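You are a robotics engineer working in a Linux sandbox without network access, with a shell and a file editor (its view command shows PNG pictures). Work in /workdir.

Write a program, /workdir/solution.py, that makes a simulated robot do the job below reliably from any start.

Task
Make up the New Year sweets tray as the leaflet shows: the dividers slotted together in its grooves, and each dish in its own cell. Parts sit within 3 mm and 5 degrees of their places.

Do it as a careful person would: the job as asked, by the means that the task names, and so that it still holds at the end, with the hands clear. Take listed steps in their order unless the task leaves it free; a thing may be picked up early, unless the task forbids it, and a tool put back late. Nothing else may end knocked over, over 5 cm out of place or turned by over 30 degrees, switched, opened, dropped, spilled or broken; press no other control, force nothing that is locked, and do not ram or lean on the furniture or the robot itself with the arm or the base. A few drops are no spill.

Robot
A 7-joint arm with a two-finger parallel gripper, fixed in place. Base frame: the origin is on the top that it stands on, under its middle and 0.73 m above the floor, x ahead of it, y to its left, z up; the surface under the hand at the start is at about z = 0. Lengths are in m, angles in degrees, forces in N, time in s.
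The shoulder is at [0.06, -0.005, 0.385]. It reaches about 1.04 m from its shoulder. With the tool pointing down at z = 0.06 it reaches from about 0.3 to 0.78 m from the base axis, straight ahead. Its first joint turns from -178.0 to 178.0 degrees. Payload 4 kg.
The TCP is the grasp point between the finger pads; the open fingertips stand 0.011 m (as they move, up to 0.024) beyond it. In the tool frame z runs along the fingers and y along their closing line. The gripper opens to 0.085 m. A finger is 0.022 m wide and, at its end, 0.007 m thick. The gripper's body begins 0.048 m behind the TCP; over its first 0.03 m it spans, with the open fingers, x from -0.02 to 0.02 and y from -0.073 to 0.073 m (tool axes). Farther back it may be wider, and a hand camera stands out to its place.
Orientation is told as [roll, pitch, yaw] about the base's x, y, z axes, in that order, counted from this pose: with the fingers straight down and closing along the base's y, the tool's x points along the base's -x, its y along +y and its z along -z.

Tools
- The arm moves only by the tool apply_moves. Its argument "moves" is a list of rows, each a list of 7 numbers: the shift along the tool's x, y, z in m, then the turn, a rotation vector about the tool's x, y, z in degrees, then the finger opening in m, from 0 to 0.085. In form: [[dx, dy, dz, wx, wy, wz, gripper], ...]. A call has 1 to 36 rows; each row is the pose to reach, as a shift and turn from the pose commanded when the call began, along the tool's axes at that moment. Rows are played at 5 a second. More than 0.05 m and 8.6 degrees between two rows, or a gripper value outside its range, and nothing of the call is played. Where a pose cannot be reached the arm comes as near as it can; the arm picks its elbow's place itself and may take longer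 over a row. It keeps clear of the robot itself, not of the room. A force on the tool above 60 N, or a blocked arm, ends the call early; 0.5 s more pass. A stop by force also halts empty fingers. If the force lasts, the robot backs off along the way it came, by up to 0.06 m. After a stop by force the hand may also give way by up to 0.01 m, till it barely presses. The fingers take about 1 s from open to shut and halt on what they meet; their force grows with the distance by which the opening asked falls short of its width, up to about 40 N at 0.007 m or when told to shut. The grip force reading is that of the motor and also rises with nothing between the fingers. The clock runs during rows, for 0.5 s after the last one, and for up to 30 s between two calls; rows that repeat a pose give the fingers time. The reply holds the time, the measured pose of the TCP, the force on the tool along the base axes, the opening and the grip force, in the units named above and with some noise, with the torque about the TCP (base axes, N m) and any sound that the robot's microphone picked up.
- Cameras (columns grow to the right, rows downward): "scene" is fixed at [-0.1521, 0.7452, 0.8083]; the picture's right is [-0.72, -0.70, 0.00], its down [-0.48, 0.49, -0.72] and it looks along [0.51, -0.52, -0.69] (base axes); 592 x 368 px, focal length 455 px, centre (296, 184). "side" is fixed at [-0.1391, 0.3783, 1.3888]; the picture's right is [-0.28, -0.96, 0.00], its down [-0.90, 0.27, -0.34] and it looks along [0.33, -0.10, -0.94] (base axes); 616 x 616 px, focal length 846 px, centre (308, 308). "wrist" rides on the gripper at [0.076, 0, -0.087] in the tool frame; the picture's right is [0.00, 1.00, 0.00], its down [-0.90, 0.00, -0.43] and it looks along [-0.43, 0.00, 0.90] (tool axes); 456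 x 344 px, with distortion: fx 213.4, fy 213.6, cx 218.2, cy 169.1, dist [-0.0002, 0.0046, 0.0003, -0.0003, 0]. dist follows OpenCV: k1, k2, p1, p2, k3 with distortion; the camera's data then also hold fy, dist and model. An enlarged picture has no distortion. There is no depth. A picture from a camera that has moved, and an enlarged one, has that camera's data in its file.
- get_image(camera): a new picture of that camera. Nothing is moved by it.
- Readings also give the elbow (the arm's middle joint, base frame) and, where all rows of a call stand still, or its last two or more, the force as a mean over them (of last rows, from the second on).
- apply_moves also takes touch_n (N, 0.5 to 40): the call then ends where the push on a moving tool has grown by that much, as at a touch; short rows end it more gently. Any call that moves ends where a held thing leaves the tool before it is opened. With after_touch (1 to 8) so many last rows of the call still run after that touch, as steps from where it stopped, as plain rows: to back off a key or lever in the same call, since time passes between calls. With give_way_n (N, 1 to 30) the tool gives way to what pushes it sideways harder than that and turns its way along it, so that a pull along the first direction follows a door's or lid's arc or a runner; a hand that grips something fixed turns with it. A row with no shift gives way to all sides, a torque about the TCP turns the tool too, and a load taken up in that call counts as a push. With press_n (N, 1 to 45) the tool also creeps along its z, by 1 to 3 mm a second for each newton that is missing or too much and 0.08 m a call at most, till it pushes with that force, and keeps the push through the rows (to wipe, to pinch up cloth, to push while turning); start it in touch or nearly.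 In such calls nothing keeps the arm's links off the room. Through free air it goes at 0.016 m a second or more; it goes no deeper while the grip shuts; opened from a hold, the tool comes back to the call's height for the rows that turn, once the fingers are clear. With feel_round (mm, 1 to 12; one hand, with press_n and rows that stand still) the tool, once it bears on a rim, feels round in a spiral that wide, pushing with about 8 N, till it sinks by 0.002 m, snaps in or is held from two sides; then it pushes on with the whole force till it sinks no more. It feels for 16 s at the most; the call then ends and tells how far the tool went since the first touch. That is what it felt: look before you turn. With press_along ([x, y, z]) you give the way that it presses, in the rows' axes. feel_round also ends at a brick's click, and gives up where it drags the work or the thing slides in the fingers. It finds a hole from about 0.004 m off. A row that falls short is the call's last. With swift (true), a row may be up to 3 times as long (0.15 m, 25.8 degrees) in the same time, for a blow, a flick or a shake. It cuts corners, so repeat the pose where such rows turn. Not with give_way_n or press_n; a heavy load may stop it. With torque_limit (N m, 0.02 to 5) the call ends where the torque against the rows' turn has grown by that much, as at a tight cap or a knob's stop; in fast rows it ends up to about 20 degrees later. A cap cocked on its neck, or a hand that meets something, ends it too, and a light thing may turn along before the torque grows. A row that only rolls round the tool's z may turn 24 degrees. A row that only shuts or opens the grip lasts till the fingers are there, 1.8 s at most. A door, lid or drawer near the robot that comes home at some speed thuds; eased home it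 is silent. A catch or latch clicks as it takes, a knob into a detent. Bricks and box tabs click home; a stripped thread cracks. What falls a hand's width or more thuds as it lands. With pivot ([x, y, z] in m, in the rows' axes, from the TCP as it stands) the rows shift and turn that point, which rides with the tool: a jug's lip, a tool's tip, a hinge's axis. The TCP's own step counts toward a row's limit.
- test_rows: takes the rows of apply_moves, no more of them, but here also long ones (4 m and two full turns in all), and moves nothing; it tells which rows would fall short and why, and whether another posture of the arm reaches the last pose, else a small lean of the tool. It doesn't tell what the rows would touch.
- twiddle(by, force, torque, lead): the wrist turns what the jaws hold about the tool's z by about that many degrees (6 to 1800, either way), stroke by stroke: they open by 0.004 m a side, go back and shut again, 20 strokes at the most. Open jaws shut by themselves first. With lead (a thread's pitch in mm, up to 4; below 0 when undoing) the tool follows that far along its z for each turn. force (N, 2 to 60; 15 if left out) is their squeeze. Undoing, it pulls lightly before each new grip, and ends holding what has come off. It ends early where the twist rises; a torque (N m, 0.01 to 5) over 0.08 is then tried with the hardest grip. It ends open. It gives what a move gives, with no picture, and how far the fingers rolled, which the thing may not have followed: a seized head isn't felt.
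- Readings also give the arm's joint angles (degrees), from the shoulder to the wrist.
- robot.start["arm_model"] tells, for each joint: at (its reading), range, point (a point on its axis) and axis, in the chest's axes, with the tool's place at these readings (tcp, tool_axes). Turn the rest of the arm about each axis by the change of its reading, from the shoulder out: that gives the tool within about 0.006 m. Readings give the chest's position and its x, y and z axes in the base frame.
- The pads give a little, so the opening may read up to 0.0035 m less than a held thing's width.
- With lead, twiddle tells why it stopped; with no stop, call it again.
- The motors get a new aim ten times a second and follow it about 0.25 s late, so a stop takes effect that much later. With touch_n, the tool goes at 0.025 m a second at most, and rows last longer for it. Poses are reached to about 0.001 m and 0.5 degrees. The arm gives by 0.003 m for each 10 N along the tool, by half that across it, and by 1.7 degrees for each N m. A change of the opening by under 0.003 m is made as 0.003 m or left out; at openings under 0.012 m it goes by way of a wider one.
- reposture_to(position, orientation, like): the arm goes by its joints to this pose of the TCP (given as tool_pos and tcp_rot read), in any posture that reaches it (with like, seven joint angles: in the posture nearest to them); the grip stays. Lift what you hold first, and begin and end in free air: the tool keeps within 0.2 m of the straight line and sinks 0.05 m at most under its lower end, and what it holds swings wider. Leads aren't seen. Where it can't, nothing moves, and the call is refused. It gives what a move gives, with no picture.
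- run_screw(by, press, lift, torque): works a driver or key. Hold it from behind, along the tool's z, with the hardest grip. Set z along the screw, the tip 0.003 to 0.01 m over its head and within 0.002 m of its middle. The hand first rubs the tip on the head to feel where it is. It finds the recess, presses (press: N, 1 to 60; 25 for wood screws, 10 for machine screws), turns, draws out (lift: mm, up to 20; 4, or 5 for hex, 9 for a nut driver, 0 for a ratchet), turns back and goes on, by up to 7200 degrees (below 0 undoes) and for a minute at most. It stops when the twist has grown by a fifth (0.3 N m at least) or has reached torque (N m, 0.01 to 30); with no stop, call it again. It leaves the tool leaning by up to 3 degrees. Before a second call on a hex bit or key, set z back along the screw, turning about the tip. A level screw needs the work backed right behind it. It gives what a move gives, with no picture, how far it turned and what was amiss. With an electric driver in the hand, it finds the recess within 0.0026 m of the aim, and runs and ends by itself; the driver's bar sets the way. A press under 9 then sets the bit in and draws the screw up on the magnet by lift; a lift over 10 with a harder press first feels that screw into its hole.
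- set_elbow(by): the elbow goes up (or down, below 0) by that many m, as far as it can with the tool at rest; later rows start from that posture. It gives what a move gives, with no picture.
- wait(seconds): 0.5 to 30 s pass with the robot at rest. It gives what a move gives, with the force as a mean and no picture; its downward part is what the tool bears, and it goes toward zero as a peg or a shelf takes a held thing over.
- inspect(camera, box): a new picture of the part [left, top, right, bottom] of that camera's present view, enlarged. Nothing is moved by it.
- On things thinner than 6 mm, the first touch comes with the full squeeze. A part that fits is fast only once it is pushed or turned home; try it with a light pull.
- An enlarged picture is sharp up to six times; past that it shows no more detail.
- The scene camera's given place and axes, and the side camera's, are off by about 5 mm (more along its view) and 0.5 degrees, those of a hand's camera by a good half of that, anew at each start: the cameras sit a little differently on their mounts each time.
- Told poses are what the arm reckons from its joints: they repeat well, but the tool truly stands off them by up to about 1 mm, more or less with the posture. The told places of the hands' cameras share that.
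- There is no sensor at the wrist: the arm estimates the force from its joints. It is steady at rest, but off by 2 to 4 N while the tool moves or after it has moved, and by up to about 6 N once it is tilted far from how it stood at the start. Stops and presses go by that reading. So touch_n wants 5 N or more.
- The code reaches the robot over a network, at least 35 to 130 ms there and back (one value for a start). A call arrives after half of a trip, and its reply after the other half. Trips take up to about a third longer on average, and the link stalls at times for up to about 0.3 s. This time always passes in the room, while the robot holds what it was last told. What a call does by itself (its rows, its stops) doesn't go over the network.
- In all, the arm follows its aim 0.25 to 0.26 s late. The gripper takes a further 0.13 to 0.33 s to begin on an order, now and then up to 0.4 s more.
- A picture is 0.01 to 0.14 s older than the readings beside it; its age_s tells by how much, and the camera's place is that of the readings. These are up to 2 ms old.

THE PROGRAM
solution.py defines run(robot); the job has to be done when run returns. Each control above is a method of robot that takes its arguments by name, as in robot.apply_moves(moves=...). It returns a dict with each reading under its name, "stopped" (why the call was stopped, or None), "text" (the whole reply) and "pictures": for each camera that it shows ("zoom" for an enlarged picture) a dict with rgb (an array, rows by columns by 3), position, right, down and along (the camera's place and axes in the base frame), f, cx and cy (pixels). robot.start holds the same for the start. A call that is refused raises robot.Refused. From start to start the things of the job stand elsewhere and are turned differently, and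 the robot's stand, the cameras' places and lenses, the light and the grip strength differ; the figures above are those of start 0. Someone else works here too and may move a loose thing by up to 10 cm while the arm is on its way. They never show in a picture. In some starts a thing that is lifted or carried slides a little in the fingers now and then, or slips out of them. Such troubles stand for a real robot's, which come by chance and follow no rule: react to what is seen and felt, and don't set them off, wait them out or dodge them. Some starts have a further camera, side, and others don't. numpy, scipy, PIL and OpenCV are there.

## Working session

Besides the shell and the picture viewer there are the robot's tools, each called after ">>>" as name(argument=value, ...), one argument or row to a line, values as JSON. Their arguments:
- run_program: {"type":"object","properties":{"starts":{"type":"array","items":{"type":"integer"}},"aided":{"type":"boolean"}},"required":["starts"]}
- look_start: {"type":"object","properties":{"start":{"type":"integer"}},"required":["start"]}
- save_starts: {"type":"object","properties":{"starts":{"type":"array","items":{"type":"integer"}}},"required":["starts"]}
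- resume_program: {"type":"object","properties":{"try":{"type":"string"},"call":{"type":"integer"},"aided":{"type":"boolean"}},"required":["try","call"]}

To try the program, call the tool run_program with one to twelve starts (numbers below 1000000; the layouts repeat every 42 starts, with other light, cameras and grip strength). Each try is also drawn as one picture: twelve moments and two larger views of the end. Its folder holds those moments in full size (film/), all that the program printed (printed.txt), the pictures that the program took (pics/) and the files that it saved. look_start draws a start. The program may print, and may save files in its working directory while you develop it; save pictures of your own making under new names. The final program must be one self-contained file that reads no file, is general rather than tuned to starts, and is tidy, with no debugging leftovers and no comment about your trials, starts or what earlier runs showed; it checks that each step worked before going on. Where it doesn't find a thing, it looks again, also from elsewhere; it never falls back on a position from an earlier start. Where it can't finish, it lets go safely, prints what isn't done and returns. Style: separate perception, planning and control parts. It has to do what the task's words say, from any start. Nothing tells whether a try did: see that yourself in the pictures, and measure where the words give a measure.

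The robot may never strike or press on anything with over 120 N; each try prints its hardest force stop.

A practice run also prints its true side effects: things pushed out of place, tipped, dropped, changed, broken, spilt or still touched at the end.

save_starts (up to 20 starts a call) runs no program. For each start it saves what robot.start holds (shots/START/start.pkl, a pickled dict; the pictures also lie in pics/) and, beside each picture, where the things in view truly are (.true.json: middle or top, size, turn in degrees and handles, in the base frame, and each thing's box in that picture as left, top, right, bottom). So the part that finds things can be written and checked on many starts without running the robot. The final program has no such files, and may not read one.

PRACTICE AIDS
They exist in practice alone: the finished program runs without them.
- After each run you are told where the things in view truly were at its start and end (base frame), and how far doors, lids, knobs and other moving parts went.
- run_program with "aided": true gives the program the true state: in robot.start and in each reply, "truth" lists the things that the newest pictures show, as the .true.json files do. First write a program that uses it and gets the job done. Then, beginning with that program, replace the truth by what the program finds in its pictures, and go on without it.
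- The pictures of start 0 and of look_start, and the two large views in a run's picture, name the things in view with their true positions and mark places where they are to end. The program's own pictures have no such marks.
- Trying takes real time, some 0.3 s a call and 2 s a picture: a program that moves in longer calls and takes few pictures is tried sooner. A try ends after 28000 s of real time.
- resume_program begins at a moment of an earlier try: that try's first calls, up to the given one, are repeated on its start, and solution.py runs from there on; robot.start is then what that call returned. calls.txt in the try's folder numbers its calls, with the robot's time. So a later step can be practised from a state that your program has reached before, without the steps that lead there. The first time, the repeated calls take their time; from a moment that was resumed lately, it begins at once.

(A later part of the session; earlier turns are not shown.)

```bash
cd /workdir && cat src/p2a_camera.py src/p2b_things.py
```

```text
# ----------------------------------------------------------------------------
# Perception: pictures, colours and outlines
# ----------------------------------------------------------------------------

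WOOD_CHROMA = np.array([0.08, -0.28])

# Hue (degrees), its tolerance, and the band of saturation, in the chroma plane of View.tones.
PAINTS = {
    "wood": (-74, 16, 0.17, 0.44),
    "red": (-4, 15, 0.40, 3.0),
    "orange": (-58, 12, 0.50, 3.0),
    "yellow": (-77, 13, 0.46, 3.0),
    "green": (-122, 26, 0.20, 3.0),
    "blue": (114, 30, 0.14, 3.0),
    "purple": (50, 25, 0.18, 3.0),
    "pink": (-2, 22, 0.17, 0.50),
    "cream": (-79, 18, 0.13, 0.70),
}
# Each dish, named by its colour, with the colour of its sweets.
SWEETS = {"yellow": "cream", "green": "white", "white": "red",
          "blue": "orange", "pink": "green", "purple": "cream"}
# The chroma of each dish's filling as the leaflet prints it.
PRINTS = {"yellow": (0.08, -0.43), "green": (0.02, -0.03), "white": (0.70, -0.05),
          "blue": (0.43, -0.59), "pink": (-0.20, -0.54), "purple": (0.05, -0.28)}


def ramp(value, middle, width):
    """A soft step from 0 to 1."""
    return np.clip(0.5 + (value - middle) / width, 0.0, 1.0)


def likeness(tones, colour):
    """How well tones match a named colour, from 0 to 1."""
    saturation, light = np.hypot(tones[..., 0], tones[..., 1]), tones[..., 2]
    if colour == "white":
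        return ramp(saturation, 0.17, -0.08) * ramp(light, -0.42, 0.25)
    if colour == "black":
        return ramp(saturation, 0.2, -0.1) * ramp(light, -0.3, -0.4)
    hue, tolerance, least, most = PAINTS[colour]
    off_hue = np.abs(wrapped(np.degrees(np.arctan2(tones[..., 1], tones[..., 0])) - hue))
    return (ramp(off_hue, tolerance, -0.6 * tolerance)
            * ramp(saturation, least, 0.04 + 0.2 * least) * ramp(saturation, most, -0.12))


def log_tones(rgb):
    """Two chroma values and a lightness for each colour; a tint of the light only shifts them."""
    logs = np.log(np.asarray(rgb, np.float32) + 8)
    return np.stack([logs[..., 0] - logs[..., 1], logs[..., 2] - logs[..., 1], logs.mean(axis=-1)], axis=-1)


def sample(image, pixels):
    """The image's values at places between its pixels."""
    if image.ndim == 3:
        return np.stack([sample(image[..., k], pixels) for k in range(image.shape[2])], axis=-1)
    return ndimage.map_coordinates(image, [pixels[..., 1], pixels[..., 0]], order=1, mode="nearest")


@dataclass
class Calibration:
    """What a camera is off by: its mount (a shift and a turn in its own axes) and the tones of grey."""
    mount: np.ndarray = field(default_factory=lambda: np.zeros(6))
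    grey: np.ndarray = field(default_factory=lambda: np.array([0.03, -0.03, 5.0]))


class View:
    """A picture with its camera. For the wrist camera, hand is the tool's pose and opening."""

    def __init__(self, picture, calibration, hand=None):
        self.rgb = picture["rgb"].astype(np.float32)
        self.calibration = calibration
        self.hand = hand
        self.size = np.array(self.rgb.shape[1::-1])
        self.focal = np.array([picture["f"], picture.get("fy", picture["f"])])
        self.centre = np.array([picture["cx"], picture["cy"]]) - 0.5
        self.told_place = np.array(picture["position"], float)
        left, _, right = np.linalg.svd(np.stack([picture[k] for k in ("right", "down", "along")], axis=1))
        self.told_axes = left @ right
        self.remount(calibration.mount)
        self.hidden = self._hand_mask()
        self.maps = {}

    def remount(self, mount):
        self.place = self.told_place + self.told_axes @ mount[:3]
        self.axes = self.told_axes @ Rotation.from_rotvec(mount[3:]).as_matrix()

    def _hand_mask(self):
        mask = np.zeros(self.rgb.shape[:2], np.uint8)
        if self.hand:
            pose, opening = self.hand
            slack = 0.001 if self.calibration.mount.any() else 0.005
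            for part in hand_parts(opening):
                corners = part.reshape(-1, 3)
                corners = corners + slack * np.sign(corners - corners.mean(axis=0))
                cv2.fillConvexPoly(mask, cv2.convexHull(self.project(pose.to_base(corners)).astype(np.int32)), 1)
        return mask > 0

    def project(self, points):
        local = (np.asarray(points) - self.place) @ self.axes
        return self.centre + self.focal * local[..., :2] / np.maximum(local[..., 2:], 1e-3)

    def rays(self, pixels):
        flat = (np.asarray(pixels) - self.centre) / self.focal
        return unit(np.concatenate([flat, np.ones_like(flat[..., :1])], axis=-1) @ self.axes.T)

    def pixel_size(self, points):
        return np.maximum((points - self.place) @ self.axes[:, 2], 1e-3) / self.focal[0]

    def shows(self, pixels):
        """Whether pixels lie in the picture and clear of the hand."""
        index = np.clip(pixels, 0, self.size - 1).round().astype(int)
        inside = np.all((pixels >= 1) & (pixels <= self.size - 2), axis=-1)
        return inside & ~self.hidden[index[..., 1], index[..., 0]]

    def tones(self, rgb):
        return log_tones(rgb) - self.calibration.grey

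    def colour_map(self, colour):
        if colour not in self.maps:
            tones = self.tones(cv2.GaussianBlur(self.rgb, (0, 0), 0.6))
            self.maps[colour] = likeness(tones, colour).astype(np.float32)
        return self.maps[colour]


def find_edges(view, points, ahead, span, colour):
    """Looks across an outline for where a body of this colour ends; the body lies left of the way ahead.

    Gives the edges' pixels, the outline's normals, and which places were in view and showed an edge.
    """
    pixels, scale = view.project(points), view.pixel_size(points)
    along = unit(view.project(ahead) - pixels)
    normals = np.stack([-along[:, 1], along[:, 0]], axis=1)
    typical = float(np.median(scale))
    step = max(0.5, span / typical / 30)
    side = max(2, int(round(max(1.6, 0.0009 / typical, 1.5 * step) / step)))
    count = int(np.ceil(span / typical / step)) + side
    offsets = np.arange(-count, count + 1) * step
    lines = pixels[:, None] + offsets[:, None] * normals[:, None]
    spread = max(1.0, 0.0004 / typical)
    rgb = np.mean([sample(view.rgb, lines + k * spread * along[:, None]) for k in (-1, 0, 1)], axis=0)
    slope = ndimage.gaussian_filter1d(rgb, max(1.0, 0.9 / step), axis=1, order=1) / step
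    strength = np.linalg.norm(slope, axis=-1)
    member = colour(view.tones(rgb)) if callable(colour) else likeness(view.tones(rgb), colour)
    clear = view.shows(lines)
    inner, middle, outer = slice(0, -2 * side), slice(side, -side), slice(2 * side, None)
    peak = (strength >= np.roll(strength, 1, axis=1)) & (strength > np.roll(strength, -1, axis=1))
    score = (np.sqrt(strength[:, middle]) * peak[:, middle] * clear[:, inner] * clear[:, outer]
             * np.maximum(member[:, inner] - 0.8 * member[:, outer], 0)
             * (1 - 0.5 * (offsets[middle] / offsets[-1]) ** 2))
    rows, best = np.arange(len(points)), score.argmax(axis=1)
    before, top, after = (strength[rows, best + side + k] for k in (-1, 0, 1))
    fine = np.clip(0.5 * (after - before) / np.maximum(2 * top - before - after, 1e-6), -1, 1)
    edges = pixels + (offsets[best + side] + fine * step)[:, None] * normals
    in_view = clear[:, count - side] & clear[:, count + side]
    return edges, normals, in_view, in_view & (score[rows, best] > 0.4)


class Outline:
    """The edges that one view shows of a body, tied to the body's own points."""

    def __init__(self, view, body, contour, span, colour):
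        own, ahead = contour(body, body.to_own(view.place))
        edges, normals, in_view, found = find_edges(view, body.to_base(own), body.to_base(ahead), span, colour)
        self.view, self.in_view = view, int(in_view.sum())
        self.own, self.edges, self.normals = own[found], edges[found], normals[found]

    def misses(self, body):
        """How far, in m, each edge lies off the body's outline."""
        points = body.to_base(self.own)
        return np.sum((self.edges - self.view.project(points)) * self.normals, axis=1) * self.view.pixel_size(points)


def fit_body(views, body, contour, colour, freedom, spans, frame=np.eye(3)):
    """Fits a body to its outlines, searching less widely each time.

    freedom holds how far it may be shifted (m) and turned (degrees) along the frame's axes.
    Gives the body and the share of its visible outline that the pictures bear out.
    """
    freedom = np.asarray(freedom, float)
    free = np.flatnonzero(freedom)

    def placed(values):
        change = np.zeros(6)
        change[free] = values * freedom[free]
        return body.moved(frame @ change[:3], turn(frame @ change[3:]))

    def misses(values):
        fitted = placed(values)
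        return np.concatenate([outline.misses(fitted) for outline in outlines])

    values = np.zeros(len(free))
    for span in spans:
        outlines = [Outline(view, placed(values), contour, span, colour) for view in views]
        noise = span / 5
        if sum(len(outline.own) for outline in outlines) < 8:
            return body, 0.0
        values = least_squares(lambda v: np.append(misses(v) / noise, 0.5 * v), values,
                               loss="cauchy", max_nfev=15).x
    tolerance = max(0.0004, 0.7 * max(view.pixel_size(body.centre) for view in views))
    agreed = np.sum(np.abs(misses(values)) < tolerance)
    return placed(values), float(agreed / max(sum(outline.in_view for outline in outlines), 20))


def straight_edges(corners, counts, inset):
    """Points along the sides of a polygon, and points a little ahead of them."""
    points, ahead = [], []
    for start, end, count in zip(corners, np.roll(corners, -1, axis=0), counts):
        length = np.linalg.norm(end - start)
        margin = min(inset, 0.3 * length)
        distances = np.linspace(margin, length - margin, count)[:, None]
        points.append(start + distances * (end - start) / length)
        ahead.append(start + (distances + 0.001) * (end - start) / length)
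    return np.concatenate(points), np.concatenate(ahead)


def top_corners(size):
    return np.array([[1, -1, 1], [1, 1, 1], [-1, 1, 1], [-1, -1, 1]]) * np.asarray(size) / 2


def silhouette(points, eye, count):
    """Evenly spread points on the outline of a convex body as seen from the eye, and points ahead."""
    sight = turn(turn_between(UP, unit(points.mean(axis=0) - eye)))
    local = (points - eye) @ sight
    flat = local[:, :2] / local[:, 2:]
    ring = cv2.convexHull(flat.astype(np.float32), clockwise=True, returnPoints=False)[:, 0]
    ring = np.append(ring, ring[0])
    length = np.append(0, np.cumsum(np.linalg.norm(np.diff(flat[ring], axis=0), axis=1)))
    stations = (np.arange(count) + 0.5) / count * length[-1]
    return [np.stack([np.interp(at, length, points[ring, k]) for k in range(3)], axis=1)
            for at in (stations, stations + 0.1 / count * length[-1])]


# ----------------------------------------------------------------------------
# Perception: the things of the job
# ----------------------------------------------------------------------------

class Plan:
    """The table within the arm's reach, seen from above on a grid."""

    STEP = 0.004
    GRID = np.stack(np.meshgrid(np.arange(0.0, 0.72, STEP), np.arange(-0.6, 1.0, STEP), indexing="ij"), axis=-1)

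    @classmethod
    def points(cls, height):
        return np.dstack([cls.GRID, np.full(cls.GRID.shape[:2], height)])

    @classmethod
    def near(cls, point, distance):
        return np.linalg.norm(cls.GRID - point[:2], axis=-1) < distance

    @classmethod
    def paint(cls, views, colour, height):
        """The colour's likeness at this height, mostly from the views that look down most steeply."""
        points = cls.points(height)
        total, weights = np.zeros((2,) + points.shape[:2], np.float32)
        for view in views:
            pixels = view.project(points)
            weight = view.shows(pixels) * unit(view.place - points)[..., 2] ** 12
            total += weight * sample(view.colour_map(colour), pixels)
            weights += weight
        return total / np.maximum(weights, 1e-12)

    @classmethod
    def mean_over(cls, values, size, yaw, hole=(0.0, 0.0)):
        """The mean of the values over a turned rectangle, less a hole, about each place."""
        reach = int(np.hypot(*size) / 2 / cls.STEP) + 2
        offsets = np.stack(np.meshgrid(*[np.arange(-reach, reach + 1) * cls.STEP] * 2, indexing="ij"), axis=-1)
        own = np.abs(offsets @ turn(UP * yaw)[:2, :2])
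        outer, inner = (ramp(own, np.array(s) / 2, -cls.STEP).prod(axis=-1) * any(s) for s in (size, hole))
        kernel = (outer - inner).astype(np.float32)
        return cv2.filter2D(values, -1, kernel / kernel.sum(), borderType=cv2.BORDER_CONSTANT)

    @classmethod
    def best(cls, score_at, yaws):
        """The highest score over all places and these yaws, with its place and yaw."""
        found = []
        for yaw in yaws:
            score = score_at(yaw)
            index = np.unravel_index(score.argmax(), score.shape)
            found.append((float(score[index]), cls.GRID[index], float(yaw)))
        return max(found, key=lambda item: item[0])


def spot_tray(view):
    """The tray, roughly: a red floor in a dark frame."""
    red, black = (Plan.paint([view], colour, TRAY_RIM) for colour in ("red", "black"))
    inner = TRAY_SIZE - 2 * TRAY_WALL

    def score_at(yaw):
        return (Plan.mean_over(red, inner, yaw) - Plan.mean_over(red, TRAY_SIZE + 0.03, yaw, TRAY_SIZE)
                + 0.5 * Plan.mean_over(black, TRAY_SIZE, yaw, inner))

    score, place, yaw = Plan.best(score_at, np.arange(-90, 90, 5))
    if score < 0.6:
        return None
    height = TRAY_RIM - BOARD_TOP
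    return Body.standing(level(place, TRAY_RIM - height / 2), yaw, np.append(TRAY_SIZE, height))


def tray_contour(tray, eye):
    """The outer edges of the rim that stand out against the board."""
    points, ahead = straight_edges(top_corners(tray.size), (40, 28, 40, 28), 0.006)
    outward = np.cross(unit(ahead - points), UP)
    free = np.sum((eye - points) * outward, axis=1) < -0.004
    return points[free], ahead[free]


def fit_tray(views, tray, spans=(0.004, 0.002)):
    return fit_body(views, tray, tray_contour, "black", (spans[0], spans[0], 0, 0, 0, 2), spans)


def balance_colours(views, tray, calibration):
    """Takes the tones of grey from the wood round the tray."""
    ring = tray.to_base(straight_edges(top_corners(tray.size + 0.06), (40,) * 4, 0.0)[0])
    ring[:, 2] = BOARD_TOP
    tones = np.concatenate([log_tones(sample(view.rgb, view.project(ring)[view.shows(view.project(ring))]))
                            for view in views])
    calibration.grey = np.median(tones, axis=0) - np.append(WOOD_CHROMA, -0.1)


def calibrate(views, tray, calibration):
    """Finds the wrist camera's mount together with the tray, from views of it from several sides."""
    spread = np.array([0.003] * 3 + [0.005] * 3 + [0.02, 0.02, 3.0])

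    def placed(values):
        change = values * spread
        for view in views:
            view.remount(change[:6])
        return tray.moved(np.append(change[6:8], 0), turn(UP * change[8]))

    def misses(values):
        fitted = placed(values)
        return np.concatenate([outline.misses(fitted) for outline in outlines])

    values = np.zeros(9)
    for span in (0.014, 0.006, 0.003, 0.002):
        outlines = [Outline(view, placed(values), tray_contour, span, "black") for view in views]
        values = least_squares(lambda v: np.append(misses(v) / (span / 8), 2 * v), values, loss="soft_l1").x
    if np.sum(np.abs(misses(values)) < 0.0007) < 0.6 * max(sum(o.in_view for o in outlines), 200):
        return None
    calibration.mount = values[:6] * spread[:6]
    return placed(values)


def find_board(views, tray):
    """The board: pale wood on the dark table."""
    wood = Plan.paint(views, "wood", BOARD_TOP)

    def score_at(yaw):
        return (Plan.mean_over(wood, BOARD_SIZE, yaw, BOARD_SIZE - 0.05)
                - Plan.mean_over(wood, BOARD_SIZE + 0.05, yaw, BOARD_SIZE))

    score, place, yaw = Plan.best(score_at, tray.yaw + np.arange(-90, 90, 3))
    if score < 0.35:
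        return None
    board = Body.standing(level(place, BOARD_TOP / 2), yaw, np.append(BOARD_SIZE, BOARD_TOP))
    return fit_body(views, board, lambda body, eye: straight_edges(top_corners(body.size), (60, 30, 60, 30), 0.01),
                    "wood", (0.01, 0.01, 0, 0, 0, 2), (0.012, 0.006))[0]


def spot_dividers(views, lengths, free):
    """For each length, a red strip that long where the plan is free, roughly; None where there is none."""
    red = Plan.paint(views, "red", BOARD_TOP + 0.02) * free.astype(np.float32)
    found = []
    for length in lengths:
        def score_at(yaw):
            strip = Plan.mean_over(red, (length, 0.008), yaw)
            return (strip - Plan.mean_over(red, (length + 0.06, 0.008), yaw, (length, 0.008)) * 0.5
                    - Plan.mean_over(red, (length, 0.07), yaw, (length, 0.045)))

        score, place, yaw = Plan.best(score_at, np.arange(-90, 90, 3))
        divider = Body.standing(level(place, BOARD_TOP + RACK_FLOOR + DIVIDER_HEIGHT / 2), yaw,
                                (length, DIVIDER_THICKNESS, DIVIDER_HEIGHT))
        found.append(divider if score > 0.3 else None)
        if score > 0.3:
            red = red * (divider.box_distance(Plan.points(divider.centre[2])) > 0.02).astype(np.float32)
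    return found


def divider_contour(divider, eye):
    """The rim of a divider's top face."""
    return straight_edges(top_corners(divider.size - (2 * DIVIDER_CHAMFER, 0, 0)), (8, 60, 8, 60), 0.002)


def find_leaflet(view):
    """The leaflet, placed by the black frame of its drawing of the tray from above."""
    green = cv2.GaussianBlur(view.rgb[..., 1], (0, 0), 0.7)
    paper = cv2.dilate(green, np.ones((9, 9), np.uint8))
    rise = np.sin(np.radians(LEAFLET_SLOPE))
    heights = rise * (LEAFLET_SIZE[0] / 2 + PANEL_PLACE[0] + PANEL_SIZE[0] / 2 * np.array([-1, -1, 1, 1]))
    for darkness in (0.5, 0.4, 0.6, 0.3):
        for outline in cv2.findContours((green < darkness * paper).astype(np.uint8),
                                        cv2.RETR_LIST, cv2.CHAIN_APPROX_SIMPLE)[0]:
            corners = cv2.approxPolyDP(outline, 0.02 * cv2.arcLength(outline, True), True)[:, 0]
            if len(corners) != 4:
                continue
            for first in range(4):
                rays = view.rays(np.roll(corners, first, axis=0))
                points = view.place + rays * ((heights - view.place[2]) / np.minimum(rays[:, 2], -0.01))[:, None]
                sides = np.roll(points, -1, axis=0) - points
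                if (np.abs(np.linalg.norm(sides, axis=1) / np.tile(PANEL_SIZE[::-1], 2) - 1).max() < 0.1
                        and np.abs(unit(sides[0] - sides[2]) @ unit(sides[1] - sides[3])) < 0.1
                        and abs(angle_between(sides[1] - sides[3], UP) + LEAFLET_SLOPE - 90) < 12):
                    across = bearing(sides[0] - sides[2]) + 90
                    axes = turn(UP * wrapped(across, bearing(sides[1]), 180)) @ turn([0, -LEAFLET_SLOPE, 0])
                    return Body(points.mean(axis=0) - axes @ PANEL_PLACE, axes, LEAFLET_SIZE)
    return None


def read_leaflet(view, leaflet):
    """The colour of the dish that the leaflet shows in each of CELLS, or None where it is unclear."""
    def tones_at(points):
        return log_tones(sample(view.rgb, view.project(leaflet.to_base(PANEL_PLACE + points))).mean(axis=-2))

    border = straight_edges(top_corners(np.append(PANEL_SIZE + 0.009, 0)), (10,) * 4, 0.0)[0]
    disc = np.concatenate([circle(radius, 0, 24) for radius in (0.004, 0.008, 0.011)])
    drawn = tones_at(CELLS[:, None] * PANEL_SIZE[1] / TRAY_SIZE[1] + disc) - tones_at(border)
    costs = np.linalg.norm(drawn[:, None, :2] - np.array(list(PRINTS.values())), axis=-1)
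    cells, dishes = linear_sum_assignment(costs ** 2)
    return [list(PRINTS)[k] for k in dishes] if costs[cells, dishes].max() < 0.3 else None
```

```bash
cd /workdir && cat src/p2c_dishes.py src/p3_planning.py
```

```text
DISH_HULL = np.concatenate([circle(radius, height) for radius, height in DISH_PROFILE])


def dish_contour(dish, eye):
    """A dish's silhouette, and the lip's inner edge where it stands before the sweets."""
    points, ahead = silhouette(DISH_HULL, eye, 72)
    if unit(eye)[2] > np.cos(np.radians(35)):
        # Seen so steeply, the glossy wall mirrors the board.
        on_lip = points[:, 2] > DISH_HEIGHT / 2 - 1e-4
        points, ahead = points[on_lip], ahead[on_lip]
    lip = circle(DISH_RADIUS - DISH_WALL, DISH_HEIGHT / 2)
    sight = unit(eye - lip)
    near = (np.sum(sight[:, :2] * lip[:, :2], axis=1) > -0.1 * DISH_RADIUS) & (sight[:, 2] > 0.25)
    return np.concatenate([points, lip[near]]), np.concatenate([ahead, (lip @ turn(UP))[near]])


def dish_patches():
    """Points on a dish with their normals and areas, and which of them are sweets."""
    top = DISH_HEIGHT / 2
    rings = [(DISH_RADIUS, height, 10, 0, 0.0025) for height in (-0.012, 0.002, 0.016)]
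    rings += [(DISH_RADIUS - 0.001, top, 16, 1, 0.0006), (0.015, -top, 6, -1, 0.0018),
              (0.007, top - 0.004, 4, 1, 0.0005), (0.016, top - 0.004, 8, 1, 0.001)]
    points, normals, areas = [], [], []
    for radius, height, count, facing, area in rings:
        ring = circle(radius, height, count) @ turn(UP * height * 1000)
        points.append(ring)
        normals.append(np.tile(UP * facing, (count, 1)) if facing else unit(ring * [1, 1, 0]))
        areas.append(np.full(count, area / count))
    points = np.concatenate(points)
    return points, np.concatenate(normals), np.concatenate(areas), np.arange(len(points)) >= len(points) - 12


def dish_scores(views, colour, centres, up):
    """How well the views show a dish's colours, and not beyond it, at each of these places."""
    own, normals, areas, sweets = dish_patches()
    axes = dish_at(np.zeros(3), up).axes
    points = centres[:, None] + own @ axes.T
    total, seen = np.zeros((2, len(centres)))
    for view in views:
        paint, pixels = view.colour_map(colour), view.project(points)
        facing = np.sum(unit(view.place - points) * (normals @ axes.T), axis=-1)
        weight = areas * np.maximum(facing - 0.15, 0) * view.shows(pixels)
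        match = sample(paint, pixels)
        filling = sample(view.colour_map(SWEETS[colour]), pixels[:, sweets])
        match[:, sweets] = np.maximum(0.7 * filling, 0.3 * match[:, sweets])
        around = sample(paint, view.project(centres[:, None] + circle(0.045, 0, 12) @ view.axes.T)).mean(axis=1)
        total += np.sum(weight * (match - around[:, None]), axis=1)
        seen += weight.sum(axis=1)
    return total / np.maximum(seen, 0.0012)


def dish_stances():
    """The ways that a dish may rest: where its mouth faces, and its middle's height over the support."""
    stances = [(UP, DISH_HEIGHT / 2), (-UP, DISH_HEIGHT / 2)]
    stances += [(turn(20 * heading(angle)) @ UP, DISH_HEIGHT / 2) for angle in range(0, 360, 60)]
    return stances + [(heading(angle), DISH_RADIUS) for angle in range(0, 360, 30)]


def dish_candidates(views, colour, allowed, count):
    """The places on the plan where a dish's colours stand out most."""
    wall, sweets = (Plan.paint(views, name, 0.045) for name in (colour, SWEETS[colour]))
    wall = Plan.mean_over(wall, (0.07, 0.07), 0) - Plan.mean_over(wall, (0.12, 0.12), 0, (0.1, 0.1))
    score = np.maximum(wall, 0) * (0.4 + Plan.mean_over(sweets, (0.035, 0.035), 0)) * allowed
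    peaks = np.argwhere((score == ndimage.maximum_filter(score, 11)) & (score > 0.01))
    return [Plan.GRID[tuple(index)] for index in sorted(peaks, key=lambda index: -score[tuple(index)])[:count]]


def fit_dish(views, dish, colour, spans=(0.008, 0.004, 0.002, 0.0012)):
    return fit_body(views, dish, dish_contour, colour, (0.01, 0.01, 0.008, 20, 20, 0), spans, dish.axes)


def settled(views, dish, colour, support):
    """A fitted dish, set square on the ground where it all but stands or lies on it."""
    ground = float(support(dish.centre[:2]))
    if dish.tilt < 9 and abs(dish.centre[2] - ground - DISH_HEIGHT / 2) < 0.006:
        dish, spin = dish_at(level(dish.centre, ground + DISH_HEIGHT / 2)), 0
    elif abs(dish.tilt - 90) < 9 and abs(dish.centre[2] - ground - DISH_RADIUS) < 0.006:
        dish, spin = dish_at(level(dish.centre, ground + DISH_RADIUS), level(dish.up, 0)), 5
    else:
        return dish
    return fit_body(views, dish, dish_contour, colour, (0.004, 0.004, 0, 0, 0, spin), (0.003, 0.0015))[0]


def dish_findings(views, colour, allowed, support):
    """Dishes of this colour that the views may show where the plan allows, as (certainty, dish)."""
    offsets = np.array(list(itertools.product(np.arange(-0.02, 0.021, 0.004), repeat=2)))
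    for place in dish_candidates(views, colour, allowed, 3):
        places, guesses = place + offsets, []
        for up, height in dish_stances():
            centres = np.column_stack([places, support(places) + height])
            scores = dish_scores(views, colour, centres, up)
            guesses.append((scores.max(), dish_at(centres[scores.argmax()], up)))
        for score, guess in guesses[:1] + sorted(guesses[1:], key=lambda guess: -guess[0])[:2]:
            if score > 0.1:
                dish, share = fit_dish(views, guess, colour)
                yield share * dish_scores(views, colour, dish.centre[None], dish.up)[0], dish


def spot_dishes(views, allowed, support):
    """The dishes that the views show, by colour; allowed tells for each colour where on the plan to look."""
    findings = [(certainty, colour, dish) for colour in allowed
                for certainty, dish in dish_findings(views, colour, allowed[colour], support) if certainty > 0.1]
    dishes = {}
    for _, colour, dish in sorted(findings, key=lambda finding: -finding[0]):
        if colour not in dishes and all(gap(dish.centre, other.centre) > 0.04 for other in dishes.values()):
            dishes[colour] = dish
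    return {colour: settled(views, dish, colour, support) for colour, dish in dishes.items()}


# ----------------------------------------------------------------------------
# Planning
# ----------------------------------------------------------------------------

DISH_OPENING, CELL_OPENING = 0.070, 0.060
APPROACH = 0.035  # the last stretch to a grasp runs along the fingers
ROBOT_BASE = Body.standing((0.0, 0.07, 0.05), 0, (0.28, 0.38, 0.12))


@dataclass
class Scene:
    """Where everything is believed to be. Dividers go by their number, dishes by their colour."""
    tray: Body = None
    board: Body = None
    leaflet: Body = None
    racks: list = field(default_factory=list)
    things: dict = field(default_factory=dict)

    def slot(self, number, near_yaw=0.0):
        """The place of a divider in the tray; number 0 is the long one."""
        offset, yaw, length = ((0, 90, LONG), (0.5, 0, SHORT), (-0.5, 0, SHORT))[number]
        centre = level(self.tray.to_base((0, offset * CELL_PITCH, 0)), TRAY_RIM - DIVIDER_HEIGHT / 2)
        return Body.standing(centre, wrapped(self.tray.yaw + yaw, near_yaw, 180),
                             (length, DIVIDER_THICKNESS, DIVIDER_HEIGHT))

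    def cell(self, number):
        """The place of a dish in the tray."""
        dish = dish_at(level(self.tray.to_base(CELLS[number]), TRAY_FLOOR + DISH_HEIGHT / 2))
        return dish.moved(0, self.tray.axes)

    def support(self, places):
        """The height of the ground at these places on the plan."""
        points = np.insert(places, 2, BOARD_TOP / 2, axis=-1)
        in_tray = self.tray.box_distance(points + UP * BOARD_TOP) < 0
        return np.select([in_tray, self.board.box_distance(points) < 0], [TRAY_FLOOR, BOARD_TOP], 0.0)

    def workspace(self):
        """Where on the plan a loose thing may be."""
        points = Plan.points(BOARD_TOP / 2)
        behind = np.abs(self.leaflet.to_own(points)[..., 1]) < LEAFLET_SIZE[1] / 2 + 0.02
        behind &= self.leaflet.to_own(points)[..., 2] < 0
        return (self.board.box_distance(points) < 0.14) & (ROBOT_BASE.box_distance(points) > 0) & ~behind

    def fixtures(self):
        """Boxes for all that stays put."""
        def part(body, offset, size, top):
            return Body.standing(level(body.to_base((*offset, 0)), top / 2), body.yaw, (*size, top))

        edge = (TRAY_SIZE - TRAY_WALL) / 2
        boxes = [ROBOT_BASE, self.leaflet, self.board, *self.racks, part(self.tray, (0, 0), TRAY_SIZE, TRAY_FLOOR),
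                 part(self.board, (BOARD_SIZE[0] / 2 - 0.004, 0), (0.01, BOARD_SIZE[1]), BOARD_LIP)]
        for side in (-1, 1):
            boxes.append(part(self.tray, (side * edge[0], 0), (TRAY_WALL, TRAY_SIZE[1]), TRAY_RIM))
            boxes.append(part(self.tray, (0, side * edge[1]), (TRAY_SIZE[0], TRAY_WALL), TRAY_RIM))
        return boxes

    def distances(self, points, without=None):
        """How far each point is from the table and from all but one thing; exact up to 0.1 m."""
        middle = points.reshape(-1, 3).mean(axis=0)
        spread = np.linalg.norm(points - middle, axis=-1).max()
        measures = [box.box_distance for box in self.fixtures()]
        measures += [thing.cylinder_distance if name in SWEETS else thing.box_distance
                     for name, thing in self.things.items() if name != without]
        return np.min([points[..., 2]] + [measure(points) for measure in measures
                                          if measure(middle) < spread + 0.1], axis=0)

    def clearances(self, poses, opening, without=None):
        """The least gap between the hand and anything else, for each pose."""
        points, radii = hand_spheres(opening)
        return (self.distances(np.array([pose.to_base(points) for pose in poses]), without) - radii).min(axis=1)


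def hand_spheres(opening):
    """Points along the edges of the gripper, and spheres for its camera and the wrist."""
    shares = np.array(list(itertools.product((0, 0.2, 0.5, 1), (0, 1), (0, 0.5, 1))))
    points = [ndimage.map_coordinates(part[..., k], shares.T, order=1)
              for part in hand_parts(opening) for k in range(3)]
    points = np.array(points).reshape(-1, 3, len(shares)).transpose(0, 2, 1).reshape(-1, 3)
    spheres = [(*(CAMERA_PLACE - (0, 0, 0.008)), 0.034)] + [(0, 0, z, 0.05) for z in np.arange(-0.11, -0.35, -0.04)]
    spheres = np.vstack([np.insert(points, 3, 0, axis=1), spheres])
    return spheres[:, :3], spheres[:, 3]


def within_reach(pose):
    """Whether the arm takes this pose with its elbow up and some room left in its joints."""
    distance, direction = np.linalg.norm(pose.reach), unit(pose.reach)
    if not NEAREST_WRIST <= distance <= FARTHEST_WRIST or abs(pose.twist) > 160:
        return False
    along = (UPPER_ARM ** 2 - FOREARM ** 2 + distance ** 2) / (2 * distance)
    elbow = along * direction + np.sqrt(UPPER_ARM ** 2 - along ** 2) * unit(UP - direction[2] * direction)
    return angle_between(pose.reach - elbow, pose.axes[:, 2]) < 110


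def leaned_into_reach(pose, pivot=None):
    """The pose, leaned about a point toward or away from the robot as far as the arm's reach asks for."""
    pivot = pose.place if pivot is None else pivot
    for _ in range(30):
        distance = np.linalg.norm(pose.reach)
        way = int(distance > FARTHEST_WRIST - 0.001) - int(distance < NEAREST_WRIST + 0.001)
        if not way:
            break
        leaned = Pose(pose.place, pose.yaw, pose.lean + 2 * way * unit(np.cross(pivot - SHOULDER, UP)))
        pose = leaned.at(pivot - leaned.axes @ pose.to_tool(pivot))
    return pose


def viewpoint(target, distance, twist=0.0):
    """A pose that points at the target from above, with the TCP at this distance."""
    return leaned_into_reach(Pose(target + UP * distance, bearing(target - SHOULDER) + MID_TWIST + twist), target)


def route(scene, start, end, below=0.0):
    """Poses that lead from start to end over everything; below is how far a held thing hangs under the TCP."""
    points, radii = hand_spheres(DISH_OPENING)
    top = max([TRAY_RIM] + [thing.centre[2] + DISH_RADIUS for thing in scene.things.values()])
    count = int(max(gap(start.place, end.place) / 0.08, start.swing_to(end) / 30)) + 1
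    poses = []
    for share in np.linspace(0, 1, count + 1):
        pose = start.toward(end, share)
        hanging = max(below, -np.min(points @ pose.axes[2] - radii))
        pose = pose.at_height(max(pose.place[2], top + 0.012 + hanging))
        while scene.leaflet and np.min(scene.leaflet.box_distance(pose.to_base(points)) - radii) < 0.012:
            pose = pose.shifted(0.01 * scene.leaflet.up)
        poses.append(leaned_into_reach(pose))
    return poses + [end]


def divider_grasp(scene, number):
    """The grasp on a standing divider by its faces, and the finger opening for it; None where there is no room."""
    divider, options = scene.things[number], []
    along = divider.size[0] / 2 - 0.092
    target = scene.slot(number)
    for half_turns, opening in itertools.product((0, 1), (0.03, 0.018)):
        pose = Pose.from_axes(divider.centre, turn(UP * (divider.yaw + 180 * half_turns)) @ TOOL_DOWN)
        pose = pose.shifted(along * pose.axes[:, 0] + UP * (DIVIDER_HEIGHT / 2 + 0.006))
        room = scene.clearances([pose], opening, without=number)[0]
        if within_reach(pose) and room > 0.001:
            cost = abs(pose.twist) / 200 + abs(wrapped(pose.yaw - target.yaw, period=180)) / 400
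            options.append((cost - min(room, 0.006) * 200 - opening, pose, opening))
    return min(options, key=lambda option: option[0])[1:] if options else None


def tool_for(held, holding, goal):
    """The pose that brings a held thing to its goal, when the tool now stands at holding."""
    axes = goal.axes @ held.axes.T @ holding.axes
    return Pose.from_axes(goal.centre - axes @ holding.to_tool(held.centre), axes, holding.twist)


def misfit(divider, slot):
    """How far the worse end of a divider lies off its slot, seen from above."""
    feet = np.array([[-1, 0, -1], [1, 0, -1]]) * divider.size / 2
    return float(np.abs(slot.to_own(divider.to_base(feet)) - feet)[:, :2].max())


def dish_opening(scene, dish):
    """How wide the fingers stand round a dish: there is little room in a cell."""
    return CELL_OPENING if scene.tray.box_distance(dish.centre) < 0 else DISH_OPENING


def dish_grasps(scene, colour, dish, slant, most_tilt):
    """The cheapest sound grasps across a dish with the fingers at this slant to its axis, as (cost, pose)."""
    share = np.clip((abs(slant) - 15) / 75, 0, 1)
    pinch = dish.to_base(UP * (DISH_HEIGHT / 2 - 0.008) * (1 - share))
    poses = []
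    for roll in range(0, 360, 15):
        axes = turn(dish.up * roll) @ dish.axes @ turn((0, slant, 0)) @ TOOL_DOWN
        if angle_between(axes[:, 2], -UP) <= most_tilt and abs(axes[2, 1]) < 0.4:
            pose = Pose.from_axes(pinch, axes).backed(fingertip(2 * DISH_RADIUS) - 0.008 - 0.002 * share)
            if all(within_reach(p) for p in (pose, pose.backed(APPROACH), pose.shifted(UP * 0.05))):
                poses.append(pose)
    if not poses:
        return []
    rooms = scene.clearances(poses, dish_opening(scene, dish), without=colour)
    grasps = [(pose.tilt / 10 + (pose.twist / 150) ** 4 + 2 * abs(pose.axes[2, 1])
               + 2 * max(1 - room / 0.008, 0), pose) for pose, room in zip(poses, rooms) if room > 0]
    return sorted(grasps, key=lambda grasp: grasp[0])[:2]


def free_places(scene, colour):
    """A few places on the board, apart from each other, with the most room and the easiest reach."""
    points = Plan.points(BOARD_TOP + RACK_HEIGHT)[::3, ::3].reshape(-1, 3)
    points = points[np.all(np.abs(scene.board.to_own(points)[:, :2]) < BOARD_SIZE / 2 - 0.045, axis=1)]
    others = [scene.tray, *scene.racks, *(thing for name, thing in scene.things.items() if name != colour)]
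    room = np.min([other.box_distance(points) for other in others], axis=0)
    radius = np.linalg.norm((points - SHOULDER)[:, :2], axis=1)
    way = np.linalg.norm(points - scene.things[colour].centre, axis=1)
    order = np.argsort(0.2 * np.abs(radius - 0.43) + 0.05 * way - np.minimum(room, 0.09))
    places = []
    for point in points[order][room[order] > 0.045]:
        if len(places) < 3 and all(gap(point, place) > 0.08 for place in places):
            places.append(point)
    return places


def dish_moves(scene, colour, cell):
    """Ways to take a dish toward its cell, best first, as (grasp, release, goal).

    It goes straight into its cell if it can; else it is stood on the board; else it is laid where it can be stood up.
    """
    dish = scene.things[colour]
    small, large = (0, -5, 5, -10, 10), [sign * angle for angle in range(15, 150, 10) for sign in (-1, 1)]
    grasps = {slant: dish_grasps(scene, colour, dish, slant, 65) for slant in (*small, *large)}
    places = free_places(scene, colour)
    stages = [([scene.cell(cell)], small, 12),
              ([dish_at(level(place, BOARD_TOP + DISH_HEIGHT / 2)) for place in places], grasps, 65),
              ([dish_at(level(place, BOARD_TOP + DISH_RADIUS), heading(bearing(place - SHOULDER) + side))
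                for place in places for side in (-70, 70) if dish.tilt > 45], grasps, 65)]
    for goals, slants, most_tilt in stages:
        moves = [(cost + other_cost + 0.2 * rank + grasp.swing_to(release) / 720, grasp, release, goal)
                 for slant in slants if grasps[slant]
                 for rank, goal in enumerate(goals)
                 for other_cost, release in dish_grasps(scene, colour, goal, slant, most_tilt)
                 for cost, grasp in grasps[slant]]
        for move in sorted(moves, key=lambda move: move[0])[:4]:
            yield move[1:]
```

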